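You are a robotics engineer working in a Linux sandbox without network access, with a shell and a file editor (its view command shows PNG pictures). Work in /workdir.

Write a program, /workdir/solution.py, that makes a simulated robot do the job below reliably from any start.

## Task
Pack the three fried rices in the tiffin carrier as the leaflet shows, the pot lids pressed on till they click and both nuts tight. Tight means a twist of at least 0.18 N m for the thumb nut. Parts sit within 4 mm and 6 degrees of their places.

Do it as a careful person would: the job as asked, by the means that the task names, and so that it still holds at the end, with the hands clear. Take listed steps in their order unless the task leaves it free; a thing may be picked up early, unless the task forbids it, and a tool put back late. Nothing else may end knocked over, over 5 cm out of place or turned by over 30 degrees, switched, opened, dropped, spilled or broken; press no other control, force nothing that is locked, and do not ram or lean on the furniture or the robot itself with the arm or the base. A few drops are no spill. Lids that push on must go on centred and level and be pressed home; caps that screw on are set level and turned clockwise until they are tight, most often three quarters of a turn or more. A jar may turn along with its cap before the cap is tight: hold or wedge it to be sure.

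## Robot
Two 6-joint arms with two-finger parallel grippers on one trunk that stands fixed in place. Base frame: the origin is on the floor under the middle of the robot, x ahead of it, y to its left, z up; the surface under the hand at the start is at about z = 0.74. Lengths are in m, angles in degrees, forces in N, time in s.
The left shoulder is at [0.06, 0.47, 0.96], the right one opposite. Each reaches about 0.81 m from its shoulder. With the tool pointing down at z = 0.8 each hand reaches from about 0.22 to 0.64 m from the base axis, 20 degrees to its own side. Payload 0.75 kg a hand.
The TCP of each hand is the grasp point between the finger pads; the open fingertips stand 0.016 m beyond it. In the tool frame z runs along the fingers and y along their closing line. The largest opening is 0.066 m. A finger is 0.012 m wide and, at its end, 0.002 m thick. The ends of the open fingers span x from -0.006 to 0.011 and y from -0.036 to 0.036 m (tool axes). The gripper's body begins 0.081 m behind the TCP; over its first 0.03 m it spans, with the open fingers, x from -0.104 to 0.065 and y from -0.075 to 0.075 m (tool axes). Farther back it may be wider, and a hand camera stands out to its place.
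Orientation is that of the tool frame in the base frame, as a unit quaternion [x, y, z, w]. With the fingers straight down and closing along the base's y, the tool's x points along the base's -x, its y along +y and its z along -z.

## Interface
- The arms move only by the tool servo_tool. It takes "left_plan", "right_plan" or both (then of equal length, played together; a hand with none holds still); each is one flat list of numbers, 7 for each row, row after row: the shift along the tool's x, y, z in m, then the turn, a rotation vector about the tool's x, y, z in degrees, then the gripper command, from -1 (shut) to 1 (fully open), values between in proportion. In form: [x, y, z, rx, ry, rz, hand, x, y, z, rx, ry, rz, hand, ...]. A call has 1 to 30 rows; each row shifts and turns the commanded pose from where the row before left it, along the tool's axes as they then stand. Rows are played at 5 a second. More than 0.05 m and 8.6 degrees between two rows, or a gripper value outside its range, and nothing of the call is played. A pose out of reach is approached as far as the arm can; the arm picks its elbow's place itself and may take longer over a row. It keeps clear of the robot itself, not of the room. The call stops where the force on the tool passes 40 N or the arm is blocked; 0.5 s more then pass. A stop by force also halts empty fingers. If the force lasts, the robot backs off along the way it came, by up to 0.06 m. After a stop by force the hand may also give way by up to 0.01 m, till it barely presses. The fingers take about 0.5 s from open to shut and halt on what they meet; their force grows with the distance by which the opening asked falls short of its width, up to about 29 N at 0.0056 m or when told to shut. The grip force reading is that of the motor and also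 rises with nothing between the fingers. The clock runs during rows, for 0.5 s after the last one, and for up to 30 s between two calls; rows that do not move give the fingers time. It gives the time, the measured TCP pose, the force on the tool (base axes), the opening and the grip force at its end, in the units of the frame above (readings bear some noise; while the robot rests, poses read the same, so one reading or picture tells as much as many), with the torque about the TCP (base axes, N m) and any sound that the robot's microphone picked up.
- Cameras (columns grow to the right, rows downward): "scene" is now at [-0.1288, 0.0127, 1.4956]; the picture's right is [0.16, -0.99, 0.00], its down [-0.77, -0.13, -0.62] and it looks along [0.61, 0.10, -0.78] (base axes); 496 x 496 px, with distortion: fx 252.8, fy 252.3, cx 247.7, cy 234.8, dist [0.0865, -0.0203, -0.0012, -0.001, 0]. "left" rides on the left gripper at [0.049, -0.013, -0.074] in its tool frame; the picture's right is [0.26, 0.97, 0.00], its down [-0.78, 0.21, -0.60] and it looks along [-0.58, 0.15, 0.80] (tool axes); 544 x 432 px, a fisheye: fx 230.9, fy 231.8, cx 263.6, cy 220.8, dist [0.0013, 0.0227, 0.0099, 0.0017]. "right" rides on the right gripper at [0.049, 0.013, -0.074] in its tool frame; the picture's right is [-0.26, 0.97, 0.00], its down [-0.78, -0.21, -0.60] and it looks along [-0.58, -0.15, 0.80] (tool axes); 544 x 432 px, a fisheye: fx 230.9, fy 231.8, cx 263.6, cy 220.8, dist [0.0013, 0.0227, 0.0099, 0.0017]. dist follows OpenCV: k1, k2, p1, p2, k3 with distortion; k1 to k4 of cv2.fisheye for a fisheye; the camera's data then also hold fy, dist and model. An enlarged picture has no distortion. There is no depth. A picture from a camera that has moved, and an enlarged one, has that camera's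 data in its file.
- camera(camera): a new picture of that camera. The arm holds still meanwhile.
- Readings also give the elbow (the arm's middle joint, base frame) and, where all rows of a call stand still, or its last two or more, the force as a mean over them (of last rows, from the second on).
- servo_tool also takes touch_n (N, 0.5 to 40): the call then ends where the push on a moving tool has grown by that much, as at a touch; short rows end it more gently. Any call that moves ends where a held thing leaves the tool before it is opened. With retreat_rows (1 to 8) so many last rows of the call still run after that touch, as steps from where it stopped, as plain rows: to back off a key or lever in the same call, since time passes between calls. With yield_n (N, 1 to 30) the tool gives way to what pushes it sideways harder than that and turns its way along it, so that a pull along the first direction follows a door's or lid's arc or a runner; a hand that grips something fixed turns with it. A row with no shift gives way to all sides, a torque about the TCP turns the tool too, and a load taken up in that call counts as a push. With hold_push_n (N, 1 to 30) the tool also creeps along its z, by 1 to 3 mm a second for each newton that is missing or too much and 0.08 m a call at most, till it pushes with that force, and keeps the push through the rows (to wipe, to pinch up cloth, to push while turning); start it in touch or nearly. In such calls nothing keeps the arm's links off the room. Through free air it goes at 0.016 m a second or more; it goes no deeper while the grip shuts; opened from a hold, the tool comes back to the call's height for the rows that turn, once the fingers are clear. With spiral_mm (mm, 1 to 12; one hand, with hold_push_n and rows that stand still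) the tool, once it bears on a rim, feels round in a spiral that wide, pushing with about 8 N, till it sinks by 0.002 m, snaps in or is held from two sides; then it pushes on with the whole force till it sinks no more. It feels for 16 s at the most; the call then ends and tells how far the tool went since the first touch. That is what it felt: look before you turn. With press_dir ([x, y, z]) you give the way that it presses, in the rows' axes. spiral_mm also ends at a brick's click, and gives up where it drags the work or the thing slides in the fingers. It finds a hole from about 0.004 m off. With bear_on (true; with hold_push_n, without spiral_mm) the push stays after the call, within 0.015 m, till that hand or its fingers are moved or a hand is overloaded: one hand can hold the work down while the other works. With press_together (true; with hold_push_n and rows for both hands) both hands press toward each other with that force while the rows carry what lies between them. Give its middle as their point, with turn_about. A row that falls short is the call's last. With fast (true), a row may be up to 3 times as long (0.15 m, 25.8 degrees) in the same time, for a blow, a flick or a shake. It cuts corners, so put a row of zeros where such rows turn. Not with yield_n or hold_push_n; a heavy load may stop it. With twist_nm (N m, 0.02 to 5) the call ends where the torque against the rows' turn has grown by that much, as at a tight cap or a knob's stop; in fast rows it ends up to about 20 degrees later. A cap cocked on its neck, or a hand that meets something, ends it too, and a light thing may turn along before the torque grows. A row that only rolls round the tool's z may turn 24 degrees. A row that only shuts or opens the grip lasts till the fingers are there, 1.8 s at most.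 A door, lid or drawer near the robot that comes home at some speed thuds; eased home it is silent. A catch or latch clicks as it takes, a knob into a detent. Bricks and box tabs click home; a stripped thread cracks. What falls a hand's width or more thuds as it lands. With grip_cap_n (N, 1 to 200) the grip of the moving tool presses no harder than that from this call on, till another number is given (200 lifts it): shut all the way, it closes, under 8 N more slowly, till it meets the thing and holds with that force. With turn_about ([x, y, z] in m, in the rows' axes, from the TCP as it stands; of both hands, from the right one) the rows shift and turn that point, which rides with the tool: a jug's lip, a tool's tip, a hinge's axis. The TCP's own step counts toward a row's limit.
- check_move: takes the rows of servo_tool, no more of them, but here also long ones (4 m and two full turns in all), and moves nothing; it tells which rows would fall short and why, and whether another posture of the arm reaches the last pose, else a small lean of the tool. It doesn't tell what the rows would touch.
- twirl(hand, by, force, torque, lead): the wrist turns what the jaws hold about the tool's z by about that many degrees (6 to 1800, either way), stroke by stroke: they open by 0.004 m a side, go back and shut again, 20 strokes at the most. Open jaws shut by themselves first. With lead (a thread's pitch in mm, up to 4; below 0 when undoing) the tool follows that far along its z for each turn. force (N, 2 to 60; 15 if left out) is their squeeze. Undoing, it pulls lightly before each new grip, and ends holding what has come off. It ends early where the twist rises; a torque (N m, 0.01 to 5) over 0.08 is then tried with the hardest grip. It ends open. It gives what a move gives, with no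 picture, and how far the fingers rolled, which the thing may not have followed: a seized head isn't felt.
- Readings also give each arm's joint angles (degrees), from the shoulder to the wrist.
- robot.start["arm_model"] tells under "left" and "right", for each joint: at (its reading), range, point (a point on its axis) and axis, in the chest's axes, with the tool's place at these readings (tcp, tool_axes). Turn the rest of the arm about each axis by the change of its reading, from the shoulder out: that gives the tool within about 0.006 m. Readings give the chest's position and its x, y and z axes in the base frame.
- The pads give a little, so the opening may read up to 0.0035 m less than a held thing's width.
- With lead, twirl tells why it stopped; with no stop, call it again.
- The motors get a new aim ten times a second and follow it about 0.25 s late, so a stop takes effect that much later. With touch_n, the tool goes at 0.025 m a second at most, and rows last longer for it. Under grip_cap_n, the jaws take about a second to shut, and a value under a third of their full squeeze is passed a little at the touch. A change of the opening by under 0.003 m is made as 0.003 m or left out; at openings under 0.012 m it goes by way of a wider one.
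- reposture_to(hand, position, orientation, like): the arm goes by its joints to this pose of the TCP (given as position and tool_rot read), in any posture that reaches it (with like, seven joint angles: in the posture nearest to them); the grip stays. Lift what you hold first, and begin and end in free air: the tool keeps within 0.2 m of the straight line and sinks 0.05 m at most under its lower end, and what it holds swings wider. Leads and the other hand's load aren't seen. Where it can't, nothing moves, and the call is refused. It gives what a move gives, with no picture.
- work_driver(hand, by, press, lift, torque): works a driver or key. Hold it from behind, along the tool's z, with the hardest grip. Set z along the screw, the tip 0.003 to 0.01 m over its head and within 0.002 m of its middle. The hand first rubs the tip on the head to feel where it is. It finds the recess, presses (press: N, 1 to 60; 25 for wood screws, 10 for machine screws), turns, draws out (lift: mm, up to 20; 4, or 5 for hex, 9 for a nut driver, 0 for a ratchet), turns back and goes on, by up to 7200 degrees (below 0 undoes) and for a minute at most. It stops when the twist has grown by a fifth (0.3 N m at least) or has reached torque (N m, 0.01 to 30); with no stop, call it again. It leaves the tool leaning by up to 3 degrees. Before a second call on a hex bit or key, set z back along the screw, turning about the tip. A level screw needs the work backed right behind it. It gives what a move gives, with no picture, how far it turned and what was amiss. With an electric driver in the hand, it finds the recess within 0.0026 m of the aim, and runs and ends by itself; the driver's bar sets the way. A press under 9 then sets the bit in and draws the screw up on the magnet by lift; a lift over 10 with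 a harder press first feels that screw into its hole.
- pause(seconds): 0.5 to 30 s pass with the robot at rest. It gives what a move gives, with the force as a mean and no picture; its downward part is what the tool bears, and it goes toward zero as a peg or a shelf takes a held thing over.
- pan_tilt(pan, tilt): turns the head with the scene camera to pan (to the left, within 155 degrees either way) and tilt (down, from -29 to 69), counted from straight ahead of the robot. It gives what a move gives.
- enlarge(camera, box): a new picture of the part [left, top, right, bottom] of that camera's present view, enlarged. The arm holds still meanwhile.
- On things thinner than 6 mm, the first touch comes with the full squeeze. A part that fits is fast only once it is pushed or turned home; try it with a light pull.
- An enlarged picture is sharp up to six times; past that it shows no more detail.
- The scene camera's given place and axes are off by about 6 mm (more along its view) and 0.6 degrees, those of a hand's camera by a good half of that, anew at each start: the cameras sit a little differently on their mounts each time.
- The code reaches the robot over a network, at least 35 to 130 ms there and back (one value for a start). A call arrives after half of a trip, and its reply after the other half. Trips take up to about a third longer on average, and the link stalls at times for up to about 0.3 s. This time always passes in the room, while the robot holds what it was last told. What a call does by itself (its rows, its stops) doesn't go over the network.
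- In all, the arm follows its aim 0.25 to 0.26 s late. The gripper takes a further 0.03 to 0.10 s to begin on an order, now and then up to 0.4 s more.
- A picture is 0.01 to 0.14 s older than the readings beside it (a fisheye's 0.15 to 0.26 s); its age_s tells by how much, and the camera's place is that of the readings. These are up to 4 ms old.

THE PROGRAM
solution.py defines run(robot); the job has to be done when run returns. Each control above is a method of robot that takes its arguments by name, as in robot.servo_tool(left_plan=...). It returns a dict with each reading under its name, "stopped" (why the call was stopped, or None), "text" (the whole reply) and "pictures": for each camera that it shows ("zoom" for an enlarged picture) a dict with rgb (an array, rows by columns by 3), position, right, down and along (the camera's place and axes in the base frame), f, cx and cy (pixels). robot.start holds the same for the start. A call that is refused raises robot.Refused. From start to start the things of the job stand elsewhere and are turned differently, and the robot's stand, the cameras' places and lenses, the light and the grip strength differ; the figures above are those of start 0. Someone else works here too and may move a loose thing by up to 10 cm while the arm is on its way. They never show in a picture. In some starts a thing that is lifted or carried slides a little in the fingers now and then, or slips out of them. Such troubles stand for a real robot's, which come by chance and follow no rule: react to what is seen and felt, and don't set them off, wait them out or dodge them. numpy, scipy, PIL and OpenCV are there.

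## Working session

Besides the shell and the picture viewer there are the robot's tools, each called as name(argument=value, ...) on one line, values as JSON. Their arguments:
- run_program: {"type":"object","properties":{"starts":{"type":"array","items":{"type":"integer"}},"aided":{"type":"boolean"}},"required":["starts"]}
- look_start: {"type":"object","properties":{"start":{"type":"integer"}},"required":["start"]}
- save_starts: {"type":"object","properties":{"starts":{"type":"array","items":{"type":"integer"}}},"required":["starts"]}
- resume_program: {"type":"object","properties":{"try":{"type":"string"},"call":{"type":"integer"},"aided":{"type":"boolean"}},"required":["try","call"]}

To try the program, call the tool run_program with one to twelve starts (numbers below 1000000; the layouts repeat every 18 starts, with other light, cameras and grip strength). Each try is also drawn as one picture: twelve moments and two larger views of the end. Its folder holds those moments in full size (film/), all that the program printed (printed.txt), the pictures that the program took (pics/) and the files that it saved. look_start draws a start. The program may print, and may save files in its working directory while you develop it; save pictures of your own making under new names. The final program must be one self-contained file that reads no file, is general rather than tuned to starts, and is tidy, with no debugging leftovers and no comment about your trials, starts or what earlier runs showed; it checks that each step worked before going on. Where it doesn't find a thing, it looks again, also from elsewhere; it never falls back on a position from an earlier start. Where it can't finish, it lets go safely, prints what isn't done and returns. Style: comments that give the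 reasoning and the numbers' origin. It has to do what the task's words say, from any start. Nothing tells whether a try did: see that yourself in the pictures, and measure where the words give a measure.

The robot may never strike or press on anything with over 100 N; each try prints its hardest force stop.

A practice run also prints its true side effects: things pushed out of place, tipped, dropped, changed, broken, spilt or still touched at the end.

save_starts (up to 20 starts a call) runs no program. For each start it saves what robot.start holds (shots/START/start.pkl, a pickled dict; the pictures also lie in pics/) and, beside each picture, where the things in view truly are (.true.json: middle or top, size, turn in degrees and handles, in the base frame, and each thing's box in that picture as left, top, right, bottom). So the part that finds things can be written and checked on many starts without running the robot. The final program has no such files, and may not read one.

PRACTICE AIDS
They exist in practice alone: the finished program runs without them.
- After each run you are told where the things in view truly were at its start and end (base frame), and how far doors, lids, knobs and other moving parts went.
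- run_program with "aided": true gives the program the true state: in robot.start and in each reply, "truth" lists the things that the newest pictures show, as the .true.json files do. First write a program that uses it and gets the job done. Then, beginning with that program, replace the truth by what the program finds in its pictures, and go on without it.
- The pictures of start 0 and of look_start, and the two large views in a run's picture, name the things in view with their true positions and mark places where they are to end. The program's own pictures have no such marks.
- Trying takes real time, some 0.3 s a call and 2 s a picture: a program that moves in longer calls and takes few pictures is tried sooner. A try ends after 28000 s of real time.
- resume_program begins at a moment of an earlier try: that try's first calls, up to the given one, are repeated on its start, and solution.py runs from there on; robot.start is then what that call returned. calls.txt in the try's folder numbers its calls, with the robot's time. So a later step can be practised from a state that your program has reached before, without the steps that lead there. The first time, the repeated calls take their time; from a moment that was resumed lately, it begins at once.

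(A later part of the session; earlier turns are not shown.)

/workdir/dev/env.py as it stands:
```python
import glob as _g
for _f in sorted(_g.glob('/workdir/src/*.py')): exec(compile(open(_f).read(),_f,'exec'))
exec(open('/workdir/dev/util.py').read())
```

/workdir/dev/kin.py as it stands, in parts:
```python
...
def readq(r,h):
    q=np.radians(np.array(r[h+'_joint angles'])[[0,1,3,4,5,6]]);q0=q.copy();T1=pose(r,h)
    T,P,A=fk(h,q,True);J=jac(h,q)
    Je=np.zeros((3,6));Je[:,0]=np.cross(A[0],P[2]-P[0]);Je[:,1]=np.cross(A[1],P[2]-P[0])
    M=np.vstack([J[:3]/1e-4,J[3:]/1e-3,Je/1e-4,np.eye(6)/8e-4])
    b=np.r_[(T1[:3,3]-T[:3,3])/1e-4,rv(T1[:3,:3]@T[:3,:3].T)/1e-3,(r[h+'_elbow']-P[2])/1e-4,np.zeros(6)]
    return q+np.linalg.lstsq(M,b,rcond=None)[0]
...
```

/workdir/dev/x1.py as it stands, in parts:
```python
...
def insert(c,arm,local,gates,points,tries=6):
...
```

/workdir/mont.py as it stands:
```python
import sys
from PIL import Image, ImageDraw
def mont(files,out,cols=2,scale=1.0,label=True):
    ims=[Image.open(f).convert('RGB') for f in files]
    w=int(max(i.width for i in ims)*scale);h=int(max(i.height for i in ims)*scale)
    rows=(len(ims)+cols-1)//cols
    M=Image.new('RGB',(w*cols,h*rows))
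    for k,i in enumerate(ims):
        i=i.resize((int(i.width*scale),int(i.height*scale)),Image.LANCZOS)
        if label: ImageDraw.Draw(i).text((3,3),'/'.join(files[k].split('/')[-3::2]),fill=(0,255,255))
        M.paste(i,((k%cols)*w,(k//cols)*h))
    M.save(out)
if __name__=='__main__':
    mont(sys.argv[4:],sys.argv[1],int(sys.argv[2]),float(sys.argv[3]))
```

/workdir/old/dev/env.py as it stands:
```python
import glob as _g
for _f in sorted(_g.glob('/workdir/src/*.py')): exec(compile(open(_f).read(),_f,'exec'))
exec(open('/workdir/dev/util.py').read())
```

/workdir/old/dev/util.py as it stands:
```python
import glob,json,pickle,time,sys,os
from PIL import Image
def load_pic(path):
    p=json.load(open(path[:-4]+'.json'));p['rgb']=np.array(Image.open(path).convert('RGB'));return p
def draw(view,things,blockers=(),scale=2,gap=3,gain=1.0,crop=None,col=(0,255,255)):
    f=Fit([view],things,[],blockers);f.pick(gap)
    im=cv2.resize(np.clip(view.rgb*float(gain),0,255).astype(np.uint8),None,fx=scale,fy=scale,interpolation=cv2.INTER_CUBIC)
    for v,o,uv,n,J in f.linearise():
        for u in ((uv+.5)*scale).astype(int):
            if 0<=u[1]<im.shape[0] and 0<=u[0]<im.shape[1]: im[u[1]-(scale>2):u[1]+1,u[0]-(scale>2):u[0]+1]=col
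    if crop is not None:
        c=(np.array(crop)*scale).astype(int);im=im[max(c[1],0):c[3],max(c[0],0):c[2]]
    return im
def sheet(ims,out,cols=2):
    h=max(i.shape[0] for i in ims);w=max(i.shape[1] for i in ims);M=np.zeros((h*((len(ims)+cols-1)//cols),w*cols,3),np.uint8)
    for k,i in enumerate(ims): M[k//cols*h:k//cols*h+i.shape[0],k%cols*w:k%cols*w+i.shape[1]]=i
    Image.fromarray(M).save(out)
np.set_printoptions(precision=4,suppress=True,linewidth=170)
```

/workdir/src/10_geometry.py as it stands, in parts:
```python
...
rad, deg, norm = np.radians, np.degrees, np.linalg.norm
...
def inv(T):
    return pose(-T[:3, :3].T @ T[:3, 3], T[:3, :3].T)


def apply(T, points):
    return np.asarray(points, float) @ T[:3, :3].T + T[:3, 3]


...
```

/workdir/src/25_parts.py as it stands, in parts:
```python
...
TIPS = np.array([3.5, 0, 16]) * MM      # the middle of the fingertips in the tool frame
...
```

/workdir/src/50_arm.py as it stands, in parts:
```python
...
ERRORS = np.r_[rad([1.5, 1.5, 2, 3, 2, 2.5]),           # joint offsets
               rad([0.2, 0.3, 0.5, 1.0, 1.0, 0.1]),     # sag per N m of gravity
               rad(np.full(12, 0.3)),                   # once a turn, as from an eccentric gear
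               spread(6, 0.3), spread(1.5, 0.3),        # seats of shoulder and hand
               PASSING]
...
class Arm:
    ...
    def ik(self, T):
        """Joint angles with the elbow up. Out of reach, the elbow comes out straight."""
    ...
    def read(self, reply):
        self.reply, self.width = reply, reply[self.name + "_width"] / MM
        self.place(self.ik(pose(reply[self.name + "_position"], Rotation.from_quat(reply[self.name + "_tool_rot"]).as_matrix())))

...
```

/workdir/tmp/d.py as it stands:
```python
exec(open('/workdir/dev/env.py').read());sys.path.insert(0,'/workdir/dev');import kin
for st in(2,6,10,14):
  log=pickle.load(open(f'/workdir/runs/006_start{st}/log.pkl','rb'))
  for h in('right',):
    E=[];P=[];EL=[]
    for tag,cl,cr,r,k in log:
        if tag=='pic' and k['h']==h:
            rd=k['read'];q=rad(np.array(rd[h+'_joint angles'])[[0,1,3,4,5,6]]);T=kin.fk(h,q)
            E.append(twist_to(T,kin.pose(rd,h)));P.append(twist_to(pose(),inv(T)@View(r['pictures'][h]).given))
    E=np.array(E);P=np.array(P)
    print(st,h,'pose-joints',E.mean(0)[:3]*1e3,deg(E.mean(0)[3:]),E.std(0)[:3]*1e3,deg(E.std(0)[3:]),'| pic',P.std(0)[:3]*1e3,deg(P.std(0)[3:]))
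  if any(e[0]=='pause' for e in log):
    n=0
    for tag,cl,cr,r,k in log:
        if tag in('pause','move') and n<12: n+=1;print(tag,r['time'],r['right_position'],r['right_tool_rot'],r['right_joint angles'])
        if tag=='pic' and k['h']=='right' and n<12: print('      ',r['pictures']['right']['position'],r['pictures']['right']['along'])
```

```bash
cd /workdir; sed -i 's/for st in(2,6,10,14)/for st in(14,)/' tmp/d.py; python tmp/d.py; ls runs/006_start10 runs/006_start14; tail -5 runs/006_start10/printed.txt; python - <<'E'
import json,glob
for f in sorted(glob.glob('/workdir/runs/006_start10/pics/*_right.json'))[4:16]:
    j=json.load(open(f));print(f[-14:],j['position'],j['along'],j.get('time_s'),j.get('age_s'))
print(j.keys())
E
```

```text
14 right pose-joints [-0.2749 -0.2967  0.0002] [ 0.051  -0.0169 -0.0313] [0.218  0.2144 0.2671] [0.0654 0.0526 0.0658] | pic [0.1864 0.2962 0.3149] [0.0724 0.0602 0.072 ]
runs/006_start10:
calls.txt
film
film.png
pics
printed.txt
solution.py

runs/006_start14:
calls.txt
film
film.png
log.pkl
pics
printed.txt
solution.py
           ~~~~~~~~~~~~^^
Refused: row 1 steps farther than a row can; nothing moved
022_right.json [0.3219, -0.232, 0.9939] [0.6609, 0.3626, -0.6571] None 0.173
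dict_keys(['position', 'right', 'down', 'along', 'f', 'cx', 'cy', 'fy', 'dist', 'model', 'age_s'])
```

```bash
cd /workdir; cat > tmp/d.py <<'E'
exec(open('/workdir/dev/env.py').read());sys.path.insert(0,'/workdir/dev');import kin
log=pickle.load(open(f'/workdir/runs/006_start14/log.pkl','rb'));q0={}
for tag,cl,cr,r,k in log:
    if tag=='move':
        s=''
        for h,c in(('left',cl),('right',cr)):
            q=kin.readq(r,h);qc=kin.ik(h,c)-rad(k['ds'][-1]);s+='  '+' '.join('%5.2f'%v for v in deg(q-qc))
        print(' '.join('%4.1f'%v for v in k['ds'][-1]),'|',s)
E
python tmp/d.py | head -36
```

```text
 2.5  0.0  0.0  0.0  0.0  0.0 |    2.03 -0.74  0.10  0.54  0.09 -0.30   1.66 -0.53 -0.14  0.76  0.30 -0.90
 1.5  0.0  0.0  0.0  0.0  0.0 |    1.53 -0.75  0.12  0.55  0.07 -0.51   1.21 -0.45 -0.21  0.75  0.36 -1.06
 1.0  0.0  0.0  0.0  0.0  0.0 |    1.13 -0.79  0.16  0.54  0.06 -0.46   0.65 -0.52 -0.19  0.80  0.30 -1.16
 0.5  0.0  0.0  0.0  0.0  0.0 |    0.59 -0.74  0.10  0.58  0.06 -0.44   0.18 -0.48 -0.19  0.88  0.33 -1.16
-2.5  0.0  0.0  0.0  0.0  0.0 |   -2.43 -0.79  0.16  0.61  0.06 -0.43  -2.44 -0.44 -0.20  0.55  0.54 -0.68
-1.0  0.0  0.0  0.0  0.0  0.0 |   -1.41 -0.70  0.07  0.56  0.13 -0.34  -1.10 -0.46 -0.21  0.43  0.52 -0.19
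 0.0  0.0  0.0  0.0  0.0  0.0 |   -0.52 -0.70  0.09  0.63  0.10 -0.35  -0.39 -0.41 -0.23  0.54  0.59 -0.29
 0.0  2.5  0.0  0.0  0.0  0.0 |   -0.32  1.70  0.15  0.51  0.07 -0.32  -0.03  1.38 -0.04  0.35  0.23 -0.39
 0.0  1.5  0.0  0.0  0.0  0.0 |   -0.18  1.92  0.06  0.44  0.25 -0.23  -0.08  1.49  0.04  0.39  0.29 -0.30
 0.0  1.0  0.0  0.0  0.0  0.0 |   -0.17  1.91  0.03  0.44  0.23 -0.23  -0.09  1.49  0.03  0.62  0.29 -0.41
 0.0  0.5  0.0  0.0  0.0  0.0 |   -0.16  1.83  0.06  0.39  0.33 -0.05  -0.07  1.48  0.02  0.37  0.27 -0.23
 0.0 -2.5  0.0  0.0  0.0  0.0 |   -0.04 -1.38 -0.06  0.16  0.34  0.19  -0.02 -0.79 -0.09  0.57  0.33 -0.30
 0.0 -1.0  0.0  0.0  0.0  0.0 |   -0.16 -1.54  0.05  0.52 -0.21 -0.50  -0.00 -0.95 -0.14  0.54  0.33 -0.24
 0.0  0.0  0.0  0.0  0.0  0.0 |   -0.21 -0.87  0.02  0.55 -0.09 -0.31   0.01 -0.76 -0.17  0.37  0.20 -0.19
 0.0  0.0  2.5  0.0  0.0  0.0 |   -0.20 -0.65  1.98  0.35 -0.09 -0.34  -0.01 -0.46  1.63  0.58  0.11 -0.39
 0.0  0.0  1.5  0.0  0.0  0.0 |   -0.20 -0.62  1.81  0.33  0.21 -0.33  -0.02 -0.45  1.68  0.55  0.14 -0.37
 0.0  0.0  1.0  0.0  0.0  0.0 |   -0.21 -0.62  1.40  0.46  0.26 -0.31  -0.05 -0.34  0.83  0.53  0.42 -0.44
 0.0  0.0  0.5  0.0  0.0  0.0 |   -0.19 -0.61  1.22  0.42  0.18 -0.36   0.03 -0.22  0.31  0.49  0.48 -0.25
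 0.0  0.0 -2.5  0.0  0.0  0.0 |   -0.20 -0.62 -1.33  0.46 -0.40 -0.42   0.03 -0.22 -2.39  0.43  0.38 -0.22
 0.0  0.0 -1.0  0.0  0.0  0.0 |   -0.19 -0.61 -0.62  0.53 -0.65 -0.43   0.01 -0.23 -1.68  0.46  0.19 -0.39
 0.0  0.0  0.0  0.0  0.0  0.0 |   -0.16 -0.59  0.04  0.45 -0.43 -0.22   0.01 -0.22 -0.51  0.45  0.15 -0.37
 0.0  0.0  0.0  2.5  0.0  0.0 |    0.03 -0.59  0.13  2.69 -0.34  0.06   0.02 -0.23 -0.15  2.82  0.19 -0.47
 0.0  0.0  0.0  1.5  0.0  0.0 |    0.01 -0.59  0.12  2.31 -0.15 -0.12  -0.04 -0.22 -0.17  2.35  0.22 -0.49
 0.0  0.0  0.0  1.0  0.0  0.0 |    0.02 -0.59  0.18  1.80 -0.21 -0.32  -0.04 -0.20 -0.05  1.87  0.16 -0.38
 0.0  0.0  0.0  0.5  0.0  0.0 |   -0.01 -0.60  0.19  1.16 -0.20 -0.35  -0.05 -0.21 -0.03  1.22  0.16 -0.40
 0.0  0.0  0.0 -2.5  0.0  0.0 |   -0.00 -0.58  0.22 -1.93 -0.15 -0.13  -0.04 -0.20 -0.06 -1.57  0.15 -0.28
 0.0  0.0  0.0 -1.0  0.0  0.0 |   -0.09 -0.50  0.15 -0.83 -0.10 -0.36  -0.08 -0.21 -0.07 -0.46  0.17 -0.37
 0.0  0.0  0.0  0.0  0.0  0.0 |   -0.09 -0.51  0.15  0.27 -0.05 -0.34  -0.09 -0.21 -0.08  0.24  0.20 -0.47
 0.0  0.0  0.0  0.0  2.5  0.0 |   -0.08 -0.51  0.15  0.28  2.42 -0.23  -0.07 -0.18 -0.23  0.46  2.57 -0.37
 0.0  0.0  0.0  0.0  1.5  0.0 |   -0.09 -0.50  0.11  0.20  1.80 -0.24  -0.08 -0.18 -0.38  0.45  2.13 -0.37
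 0.0  0.0  0.0  0.0  1.0  0.0 |   -0.11 -0.48  0.10  0.48  1.48 -0.31  -0.08 -0.18 -0.41  0.65  1.58 -0.48
 0.0  0.0  0.0  0.0  0.5  0.0 |   -0.11 -0.49  0.07  0.45  0.72 -0.36  -0.08 -0.17 -0.46  0.62  1.40 -0.48
 0.0  0.0  0.0  0.0 -2.5  0.0 |   -0.17 -0.47  0.09  0.59 -2.01 -0.73  -0.08 -0.16 -0.46  0.49 -1.86 -0.51
 0.0  0.0  0.0  0.0 -1.0  0.0 |   -0.17 -0.48  0.03  0.59 -1.17 -0.32  -0.13 -0.17 -0.35  0.70 -1.24 -0.69
 0.0  0.0  0.0  0.0  0.0  0.0 |   -0.19 -0.47  0.05  0.48 -0.20 -0.44  -0.15 -0.16 -0.25  0.66 -0.09 -0.65
 0.0  0.0  0.0  0.0  0.0  2.5 |   -0.17 -0.49  0.08  0.56  0.01  1.96  -0.15 -0.15 -0.23  0.61  0.30  1.83
```

```bash
cd /workdir; grep -vE '^   m ' runs/008_start3/printed.txt | cut -c1-170 | head -75; grep -A28 '^width' runs/008_start39/printed.txt | cut -c1-150 | head -14; grep GATE runs/008_start39/printed.txt
```

```text
L1 l sc0.74 d[-1.22 -0.14  2.09][-0.52  0.71 -1.71] 0.3s
L2 l sc0.72 d[ 1.35  0.98 -0.12][ 0.07  0.05 -0.03] 0.3s
PLAN red tier left 0.63 lean 6.0 [ -9.  27. 107.  -4.  41. 117.] [-56.  48.  66.   6.  63.  32.]
L3 l sc0.71 d[ 1.17  0.52 -1.8 ][-0.06  0.49 -0.1 ] | red tier 0.73/407 [ 0.65  0.05 -0.21] -0.3 0.4s
L4 l sc0.72 d[ 0.01 -0.73  0.2 ][ 0.04  0.2  -0.08] | red tier 0.73/418 [ 0.12 -0.   -0.12] 0.0 0.4s
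L5 l sc0.73 d[-1.09 -0.8   0.7 ][0.01 0.01 0.01] | held 0.75/402 [-2.82 -0.71  4.99] [-0.46  5.74 -0.62] tilt4.4 0.4s
  width 3.4 28.2 mean force [-2.21, 0.14, -5.47]
L6 l sc0.74 d[-0.89 -0.45  0.15][0.05 0.08 0.08] | frame 0.69/176 [-0.13  0.57  1.2 ] 0.3 | held 0.71/400 [ 0.08  0.09 -0.26] [-0.09 -0.28 -0.01] tilt1.9 0.4s
   off [ 0.32 -0.44 -4.44] [-1.97  0.32 -0.25]
L7 l sc0.74 d[ 0.83 -0.51 -0.08][-0.15  0.29  0.03] | frame 0.70/181 [-0.07 -0.04  0.42] 0.1 | held 0.71/400 [-0.04 -0.06  0.02] [0.05 0.02 0.05] tilt0.6 0.4s
   off [-0.58  0.8   1.48] [ 0.4  -0.13  0.15]
L8 l sc0.74 d[ 0.09 -0.59  0.34][-0.13  0.12 -0.06] | frame 0.72/173 [-0.02  0.04  0.24] 0.2 | held 0.70/401 [-0.01 -0.07 -0.02] [-0.14  0.04  0.06] tilt0.6 0.6s
   off [ 1.   -0.79 -3.38] [-0.44 -0.32 -0.21]
L9 l sc0.74 d[ 0.27 -0.38  0.3 ][-0.07  0.21 -0.1 ] | frame 0.72/179 [-0.03 -0.01  0.19] -0.2 | held 0.71/400 [-0.02  0.03  0.02] [ 0.06 -0.    0.03] tilt0.5 0.4s
   off [-0.35  0.56  0.51] [ 0.1  -0.19  0.32]
L10 l sc0.75 d[ 0.34 -0.25 -0.16][-0.13  0.24 -0.13] | frame 0.74/196 [ 0.08 -0.12 -0.59] 0.4 | held 0.72/396 [0.01 0.05 0.  ] [ 0.09 -0.   -0.05] tilt0.4 0.4s
  GATE 144 0 [  0.54   0.66 134.96  -1.12   0.67 134.54]
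L11 l sc0.75 d[-0.07  0.07 -0.15][-0.01  0.01  0.  ] | frame 0.74/196 [-0.04  0.03 -0.18] -0.1 | held 0.72/396 [-0.02 -0.02 -0.02] [-0.03  0.01  0.04] tilt0.3 0.4s
   off [-0.56  0.51  2.74] [ 0.13 -0.16 -0.47]
L12 l sc0.75 d[ 0.16 -0.48  0.16][-0.11  0.27 -0.04] | frame 0.74/199 [-0.12 -0.07  0.06] -0.1 | held 0.73/396 [-0.    0.03 -0.01] [ 0.05 -0.02 -0.06] tilt0.3 0.3s
   off [-0.35  0.79 -0.51] [ 0.11 -0.09 -0.13]
L13 l sc0.75 d[ 0.08 -0.67  0.04][-0.11  0.16 -0.02] | frame 0.73/198 [0.15 0.1  0.21] -0.0 | held 0.72/396 [ 0.01  0.01 -0.01] [-0.01  0.02 -0.01] tilt0.3 0.4s
   off [-0.01  0.78  0.19] [ 0.12 -0.16 -0.1 ]
L14 l sc0.74 d[ 0.08 -0.75 -0.29][-0.1   0.06 -0.03] | frame 0.71/206 [-0.17 -0.06  0.38] 0.0 | held 0.72/390 [-0.1   0.29  0.63] [ 0.53  0.32 -0.14] tilt1.1 0.4s
  GATE 127 0 [ -0.06   1.18 124.24  -0.48   1.2  121.64]
L15 l sc0.79 d[0.47 0.14 0.23][-0.14  0.19  0.06] | frame 0.78/272 [ 0.06  0.11 -0.61] 0.2 | held 0.74/386 [ 0.    2.34 -0.07] [3.65 0.07 0.02] tilt4.2 0.4s
  low [-0.53  3.76 13.61] [ 4.09 -0.13 -0.07]
L16 l sc0.81 d[ 0.37 -0.46 -0.14][-0.02  0.19  0.01] | frame 0.79/231 [-0.02  0.05 -0.13] 0.0 | held 0.78/388 [-0.18 -0.03 -0.16] [0.05 0.08 0.04] tilt0.4 0.4s
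  seat [-0.03  1.33  1.61] [ 0.29 -0.09  0.19]
L17 l sc0.80 d[ 0.32 -0.82  0.3 ][ 0.    0.3  -0.21] | red tier 0.77/388 [ 0.13  0.47 -2.07] -0.7 0.3s
  DONE [-0.16  0.86 -0.46] [ 0.3   0.12 -0.51]
PLAN red pot left 1.85 lean 28.0 [-55.  39.  91.  22.  70.  39.] [-58.  47.  72.  31.  50. 103.]
L18 l sc0.72 d[-0.61 -1.37 -0.65][0.11 0.16 0.02] | red pot 0.56/98 [-0.7   0.05 -0.06] -0.0 0.3s
L19 l sc0.79 d[-0.2  -0.59 -0.58][-0.08  0.1   0.06] | red pot 0.81/111 [-0.2   0.26  0.11] -0.0 0.3s
L20 l sc0.75 d[ 0.46 -0.67  0.  ][0.01 0.23 0.04] | held 0.72/122 [-0.39  0.48  0.95] [0.51 3.59 0.72] tilt4.0 0.4s
  width 34.2 28.2 mean force [1.87, -3.08, -1.1]
L21 l sc0.77 d[ 0.38 -0.25  0.01][ 0.31  0.15 -0.08] | frame 0.82/299 [ 0.23 -0.8  -0.18] -0.4 | held 0.82/116 [ 0.76  0.08 -1.12] [-0.47 -1.07 -0.35] tilt0.6 0.4s
   off [-1.5   0.79 18.93] [-0.6  -0.28 -0.01]
L22 l sc0.80 d[-0.82 -0.7  -0.17][0.15 0.19 0.02] | frame 0.82/281 [0.02 0.12 0.03] -0.0 | held 0.81/115 [-0.19 -0.9   0.01] [-1.7   0.31 -0.08] tilt1.8 0.4s
   off [ 0.88 -2.07 -1.07] [-1.77  0.43 -0.21]
L23 l sc0.81 d[-0.6  -0.87 -0.13][ 0.17  0.1  -0.  ] | frame 0.83/284 [ 0.05  0.09 -0.04] -0.0 | held 0.78/122 [-1.05  1.12  0.39] [2.13 1.82 0.8 ] tilt3.0 0.4s
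   off [ 0.14  0.19 -0.05] [2.01 2.1  0.63]
L24 l sc0.80 d[-0.78 -0.78 -0.2 ][0.15 0.2  0.02] | frame 0.81/264 [ 0.21 -0.15 -0.03] -0.0 | held 0.80/116 [ 1.01  0.48 -0.24] [ 0.89 -1.83 -0.38] tilt2.6 0.5s
  GATE 22 0 [ 4.24  0.29 19.79]
L25 l sc0.79 d[-0.67 -1.09  0.12][ 0.02  0.09 -0.  ] | frame 0.82/293 [-0.16  0.15  0.04] 0.0 | held 0.80/112 [ 1.42 -0.52 -0.3 ] [-0.9  -2.48 -0.75] tilt4.8 0.4s
   off [ 5.78 -0.71  5.51] [ 0.32 -4.83 -1.01]
L26 l sc0.80 d[-1.05  0.01 -0.34][0.39 0.36 0.2 ] | frame 0.83/286 [ 0.02 -0.13 -0.03] 0.0 | held 0.84/114 [-0.87  0.29  0.22] [0.54 1.55 0.46] tilt2.0 0.5s
   off [-1.97 -0.5   0.19] [0.46 1.87 0.91]
L27 l sc0.79 d[ 0.04 -1.26  0.41][-0.07  0.03  0.08] | frame 0.80/288 [-0.04  0.09  0.06] 0.0 | held 0.80/118 [-0.48  1.19  0.25] [2.16 0.74 0.42] tilt2.2 0.6s
   off [1.41 1.14 0.67] [2.12 0.5  0.43]
L28 l sc0.78 d[-1.19  0.17 -0.34][0.47 0.41 0.03] | frame 0.78/280 [ 0.1  -0.3  -0.12] 0.0 | held 0.81/115 [ 1.15 -0.66 -0.25] [-1.14 -2.04 -0.62] tilt2.0 0.5s
   off [ 0.36 -2.23 -0.11] [-1.42 -1.47 -0.56]
L29 l sc0.77 d[-0.73 -0.37  0.07][ 0.13  0.09 -0.06] | frame 0.79/250 [-0.1   0.16  0.08] -0.0 | held 0.70/130 [-1.89  3.81  1.46] [6.82 2.95 1.15] tilt7.4 0.4s
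  GATE 22 1 [-1.02  3.66 16.45]
L30 l sc0.77 d[-0.75 -0.47 -0.16][ 0.12  0.22 -0.03] | frame 0.81/215 [ 0.47 -0.36 -0.19] -0.0 | held 0.77/112 [ 1.02 -2.68 -0.2 ] [-4.12 -1.55 -0.86] tilt3.9 0.7s
  seat [1.83 0.22 1.16] [-3.59 -1.43 -1.27]
L31 l sc0.77 d[-0.39 -0.71 -0.1 ][ 0.01  0.16 -0.05] | red pot 0.63/107 [ 0.44 -1.8   4.39] -0.1 0.5s
  DONE [3.67 0.16 5.55] [-2.16 -6.78 -1.41]
PLAN cap left 1.58 lean 28.0 [-40.  37. 101. -37.  51. -59.] [-58.  45.  72.  30.  52. 105.]
L32 l sc0.87 d[-1.74  1.69  0.01][-0.43 -1.06  0.25] | cap 0.97/61 [-1.19  0.4   0.92] 0.0 0.3s
L33 l sc0.87 d[-0.07 -0.05 -0.3 ][ 0.16  0.26 -0.02] | cap 0.97/66 [ 0.17 -0.35 -0.21] 0.0 0.4s
L34 l sc0.84 d[-0.48  0.69  0.14][ 0.05 -0.32 -0.02] | held 0.93/67 [ 0.69 -0.82  0.7 ] [-0.19 -0.91 -0.05] tilt1.4 0.3s
  width 40.599999999999994 28.3 mean force [-2.2, 1.72, -0.91]
L35 l sc0.81 d[ 0.53 -0.96 -0.32][ 0.29  0.65 -0.08] | frame 0.85/297 [-0.15 -0.2   0.02] 0.1 | held 0.95/77 [ 0.29 -0.23  0.79] [-3.36 -3.11  1.2 ] tilt5.4 0.6s
   off [-0.36 -1.92 11.9 ] [-3.57 -4.03  1.2 ]
L36 l sc0.80 d[-0.55 -0.41 -0.12][0.14 0.21 0.03] | frame 0.83/264 [ 0.08  0.15 -0.03] -0.0 | held 0.93/82 [ 0.04 -0.13  0.15] [-0.75 -0.3   0.19] tilt1.2 0.5s
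   off [ 0.83  0.7  -0.11] [-0.8  -0.88  0.07]
L37 l sc0.79 d[-0.43 -0.61  0.07][0.12 0.15 0.07] | frame 0.82/268 [ 0.11 -0.07 -0.07] 0.0 | held 0.88/83 [ 0.05 -0.08  0.17] [-0.98 -0.29  0.25] tilt1.1 0.4s
   off [-0.67  0.34  0.43] [-1.13 -0.07  0.54]
L38 l sc0.75 d[-0.81 -0.87 -0.09][0.08 0.21 0.05] | frame 0.80/209 [-0.01  0.04 -0.02] -0.0 | held 0.90/78 [-0.24  0.36 -0.55] [ 1.42  1.15 -0.4 ] tilt1.7 0.4s
  seat [-0.56  1.62 -9.38] [ 1.43  0.96 -0.55]
L39 l sc0.73 d[-0.74 -0.67  0.08][0.11 0.08 0.07] | cap 0.95/64 [-0.05 -0.6  -1.76] -0.0 0.4s
  ON [ -0.95   2.08 -11.13] [ 1.42  0.96 -0.56]
L40 l sc0.74 d[-0.53 -0.89 -0.15][ 0.04  0.28 -0.17] | cap 0.96/36 [ 0.51 -0.14 -0.69] -0.0 0.6s
   SOUND heard: snap
width 4.5
L5 l sc0.72 d[ 0.52  0.4  -0.06][-0.15  0.11 -0.04] | frame 0.68/309 [ 0.58  0.44 -0.45] 0.1 0.5s
   m l n6 e[12.13  3.08  0.1 ][-0.39 -1.27  0.47] F[12.  -4.9  5. ] t37.8  
L6 l sc0.74 d[ 0.15 -0.02 -0.2 ][-0.15  0.13 -0.07] | frame 0.70/316 [ 0.52  0.73 -0.22] 0.8 0.3s
  frame [0.43 0.03 0.75] 1.2156160979446007 4.5
   m l n6 e[ 7.77  3.47 -0.18][-0.06 -0.78  0.36] F[ 4.7  0.  -0.3] t40.6  
L7 l sc0.74 d[ 0.5  -0.95  0.21][-0.19 -0.04 -0.09] | frame 0.69/318 [ 0.73  0.03 -0.03] 1.1 0.3s
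  frame [0.42 0.04 0.75] 2.297924407277621 4.4
   m l n4 e[-8.57 -0.07 -8.46][ 1.07  1.37 -0.19] F[ 3.6 -3.2 -2.2] t44.5  
L8 l sc0.76 d[0.19 0.7  0.27][-0.21  0.07  0.32] | frame 0.71/379 [-0.71  0.89  0.33] -0.2 0.3s
   m l n33 e[-4.3  -0.3  -0.45][-1.65 -0.71 -0.05] F[ 0.4  0.4 -0.9] t53.2  
   m r n18 e[ 2.51  1.6  -4.9 ][-0.48  0.73 -0.08] F[3.5 1.9 2.4] t58.2  
L9 r sc0.78 d[-0.57  3.64  2.14][ 1.26 -0.82 -3.45] 0.3s
   m r n8 e[-1.45  1.39  1.13][-0.38 -0.26  0.  ] F[2.7 3.4 1.7] t61.4  
  GATE 144 0 [ -0.63   0.93 129.61   0.02   0.93 129.95]
  GATE 127 0 [ -0.6    1.   124.23   2.45   1.05 121.54]
```

```bash
cd /workdir; python - <<'E'
from PIL import Image
import numpy as np
fs=[('3','L019'),('3','L022'),('3','L025'),('3','L029'),('3','L036'),('57','L004'),('57','L005'),('21','L004')]
M=Image.new('RGB',(1920,960))
for i,(s,f) in enumerate(fs):
    im=Image.open(f'runs/008_start{s}/{f}.jpg');c=(280,130,580,430) if s!='57' else (180,60,700,580)
    M.paste(im.crop(c).resize((480,480),Image.BICUBIC),(i%4*480,i//4*480))
M.save('tmp/a.png')
E
grep -v '^   m' runs/008_start57/printed.txt | head -8 | cut -c1-160
```

```text
L1 r sc0.80 d[-0.19  3.37  1.78][ 1.08 -0.75 -3.44] 0.4s
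L2 r sc0.78 d[-1.76  0.73  0.31][ 0.05 -0.19 -0.1 ] 0.4s
PLAN handle [  41.   55.   52.    0.   73. -138.]
L3 r sc0.77 d[ 0.66 -0.29 -2.73][-0.02  0.19 -0.2 ] | handle 0.81/141 [0.32 0.22 1.02] -0.2 0.4s
L4 r sc0.76 d[ 1.    2.36 -0.38][-0.11 -0.23  0.08] | handle 0.77/144 [ 0.06 -0.03  0.19] 0.1 0.4s
L5 r sc0.76 d[ 0.75  2.62 -0.33][-0.22 -0.24  0.  ] | held 0.82/126 [ 1.93 -0.36  1.5 ] [ 0.29 -3.94 -0.26] tilt5.0 0.3s
  width 16.799999999999997 mean force [5.94, 5.38, -3.31]
L6 r sc0.75 d[ 0.48  2.24 -0.48][-0.06 -0.67  0.16] | held 0.81/126 [-0.06 -0.59  0.13] [ 1.27  0.31 -0.24] tilt2.5 0.5s
```

View /workdir/tmp/a.png

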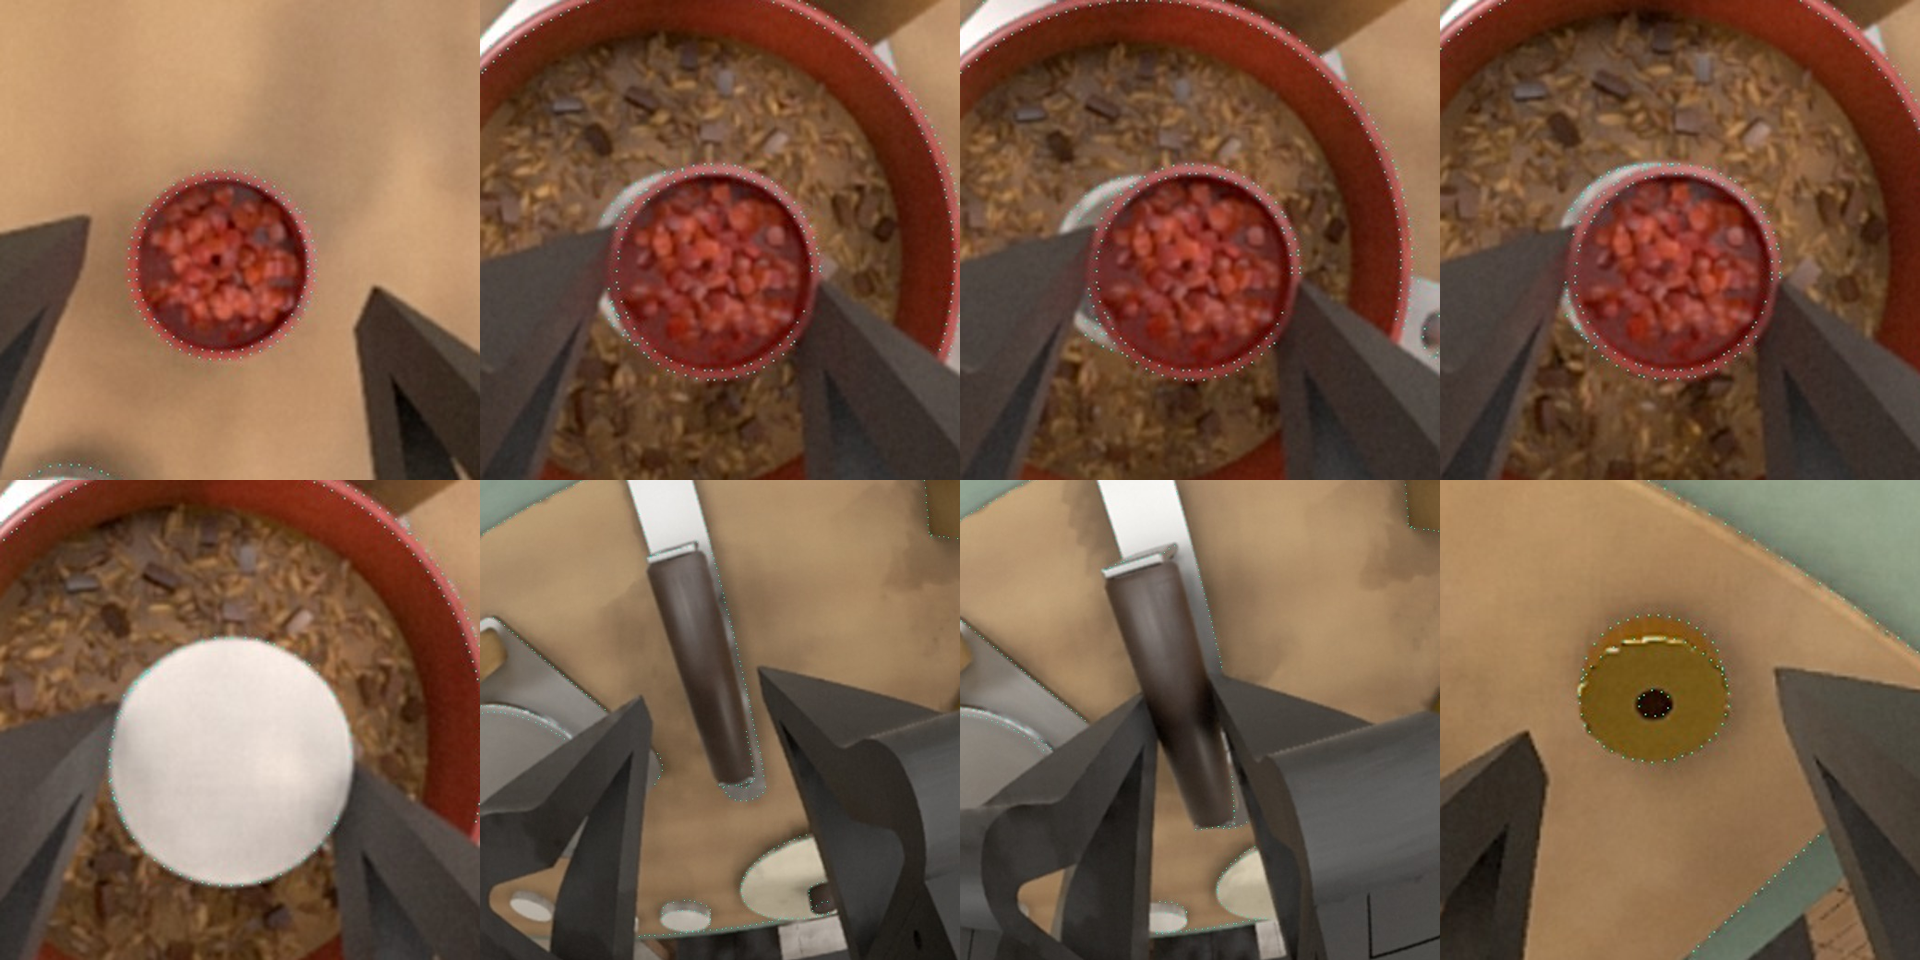

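```bash
cd /workdir; cat > tmp/d.py <<'E'
exec(open('/workdir/dev/env.py').read())
for st in(3,39,57,21):
    L=pickle.load(open(f'runs/008_start{st}/log.pkl','rb'));last=None
    for e in L:
        if e[0]=='look' and e[4]!=last and e[4]:
            t=[t for t in e[8] if t[3]][0];G=inv(e[3])@t[2];print(st,e[4],'axis in tool',G[:3,2].round(3),'origin',(G[:3,3]*1e3).round(1),'tips in thing',(apply(inv(G),TIPS)*1e3).round(1),'w',e[7])
        if e[0]=='look':last=e[4]
    for h in('left','right'):
        X=[e for e in L if e[0]=='look' and e[1]==h]
        if X: print('  ',h,(X[-1][5]/ERRORS).round(1),'mount',(X[-1][6][:3,3]*1e3).round(1))
E
python tmp/d.py; python mont.py tmp/a.png 4 0.9 runs/008_start3/held_tier.png runs/008_start3/cap_on.png runs/008_start3/cap_in.png runs/008_start57/held_handle.png
```

```text
3 tier axis in tool [-0.004  0.003 -1.   ] origin [ 3.8 58.3 47. ] tips in thing [58.4  0.6 30.8] w 3.4
3 pot axis in tool [ 0.474  0.067 -0.878] origin [-8.4 -1.9 39.1] tips in thing [ 0.1 -0.6 26. ] w 34.2
3 cap axis in tool [ 0.481  0.009 -0.877] origin [ 1.6 -0.1 17.9] tips in thing [-0.6 -0.5  2.6] w 40.599999999999994
   left [ 0.2  0.2 -0.1 -0.2  0.3  0.8  0.  -0.  -0.  -0.1  0.1 -0.  -0.4  0.2  0.1  0.1  0.2 -0.3 -0.3 -0.   0.2 -0.1 -0.2 -0.2  0.   0.1  0.2  0.1 -0.4  0.1  0.3 -0.2  0.2
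  0.5 -0.3  0.1  0.4  0.1 -0.2  0.   0.4 -0.1] mount [ 52.2 -13.8 -75.6]
39 tier axis in tool [-0.179 -0.012 -0.984] origin [ 10.2 -58.1  48. ] tips in thing [-58.5   0.6  32. ] w 3.4
   left [ 0.2 -0.1 -0.2 -0.2  0.5  0.8  0.   0.1 -0.   0.   0.3  0.   0.   0.1 -0.  -0.1 -0.  -0.1  0.1 -0.  -0.  -0.1  0.2  0.1  0.1 -0.   0.  -0.   0.1  0.  -0.   0.1  0.1
  0.4  0.2  0.1 -0.3 -0.1 -0.2  0.1  0.4  0. ] mount [ 46.2 -12.3 -74. ]
   right [-0.1  0.3 -0.2  0.3 -0.4  1.2  0.  -0.  -0.2  0.3  0.3  0.  -0.1  0.5  0.3 -0.  -0.1 -0.   0.1 -0.5 -0.2  0.   0.   0.2 -0.7 -0.3  0.1 -0.2 -0.  -0.   0.2 -0.  -0.1
  0.4 -0.6  0.1  0.5 -0.2 -1.1  1.9  2.1 -1.1] mount [ 54.5  16.3 -78.1]
57 handle axis in tool [-0.003 -0.071 -0.997] origin [ 2.2  2.4 44.4] tips in thing [-0.4  1.4 28.5] w 16.799999999999997
57 lid axis in tool [ 0.001  0.001 -1.   ] origin [ 4.6 -0.2 31.6] tips in thing [ 0.4  1.1 15.6] w 20.6
   right [-0.1  0.   0.1  0.2 -0.6  1.2  0.  -0.  -0.2  0.1 -0.2  0.   0.1  0.  -0.1 -0.1 -0.1 -0.1 -0.1 -0.1  0.1  0.  -0.1 -0.  -0.9 -0.2  0.1  0.1  0.2 -0.  -0.4  0.6 -0.2
  0.3 -0.   0.1 -0.2  0.2  0.1  0.2  0.   0.1] mount [ 47.8  12.1 -72.2]
21 nut axis in tool [-0.167 -0.055 -0.984] origin [ 6.4  0.5 21.6] tips in thing [-1.3  1.5  6. ] w 25.2
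   right [-0.1 -0.3 -0.1  0.2 -0.6  1.2  0.   0.1  0.  -0.2  0.2 -0.  -0.2  0.  -0.1  0.1 -0.  -0.1  0.1 -0.1  0.   0.  -0.1  0.  -1.  -0.2 -0.3  0.5  0.5 -0.  -0.3  0.3 -0.1
  0.6  0.2  0.2 -0.2 -0.4 -0.1  0.1 -0.2 -0.1] mount [ 45.1  13.7 -72.8]
```

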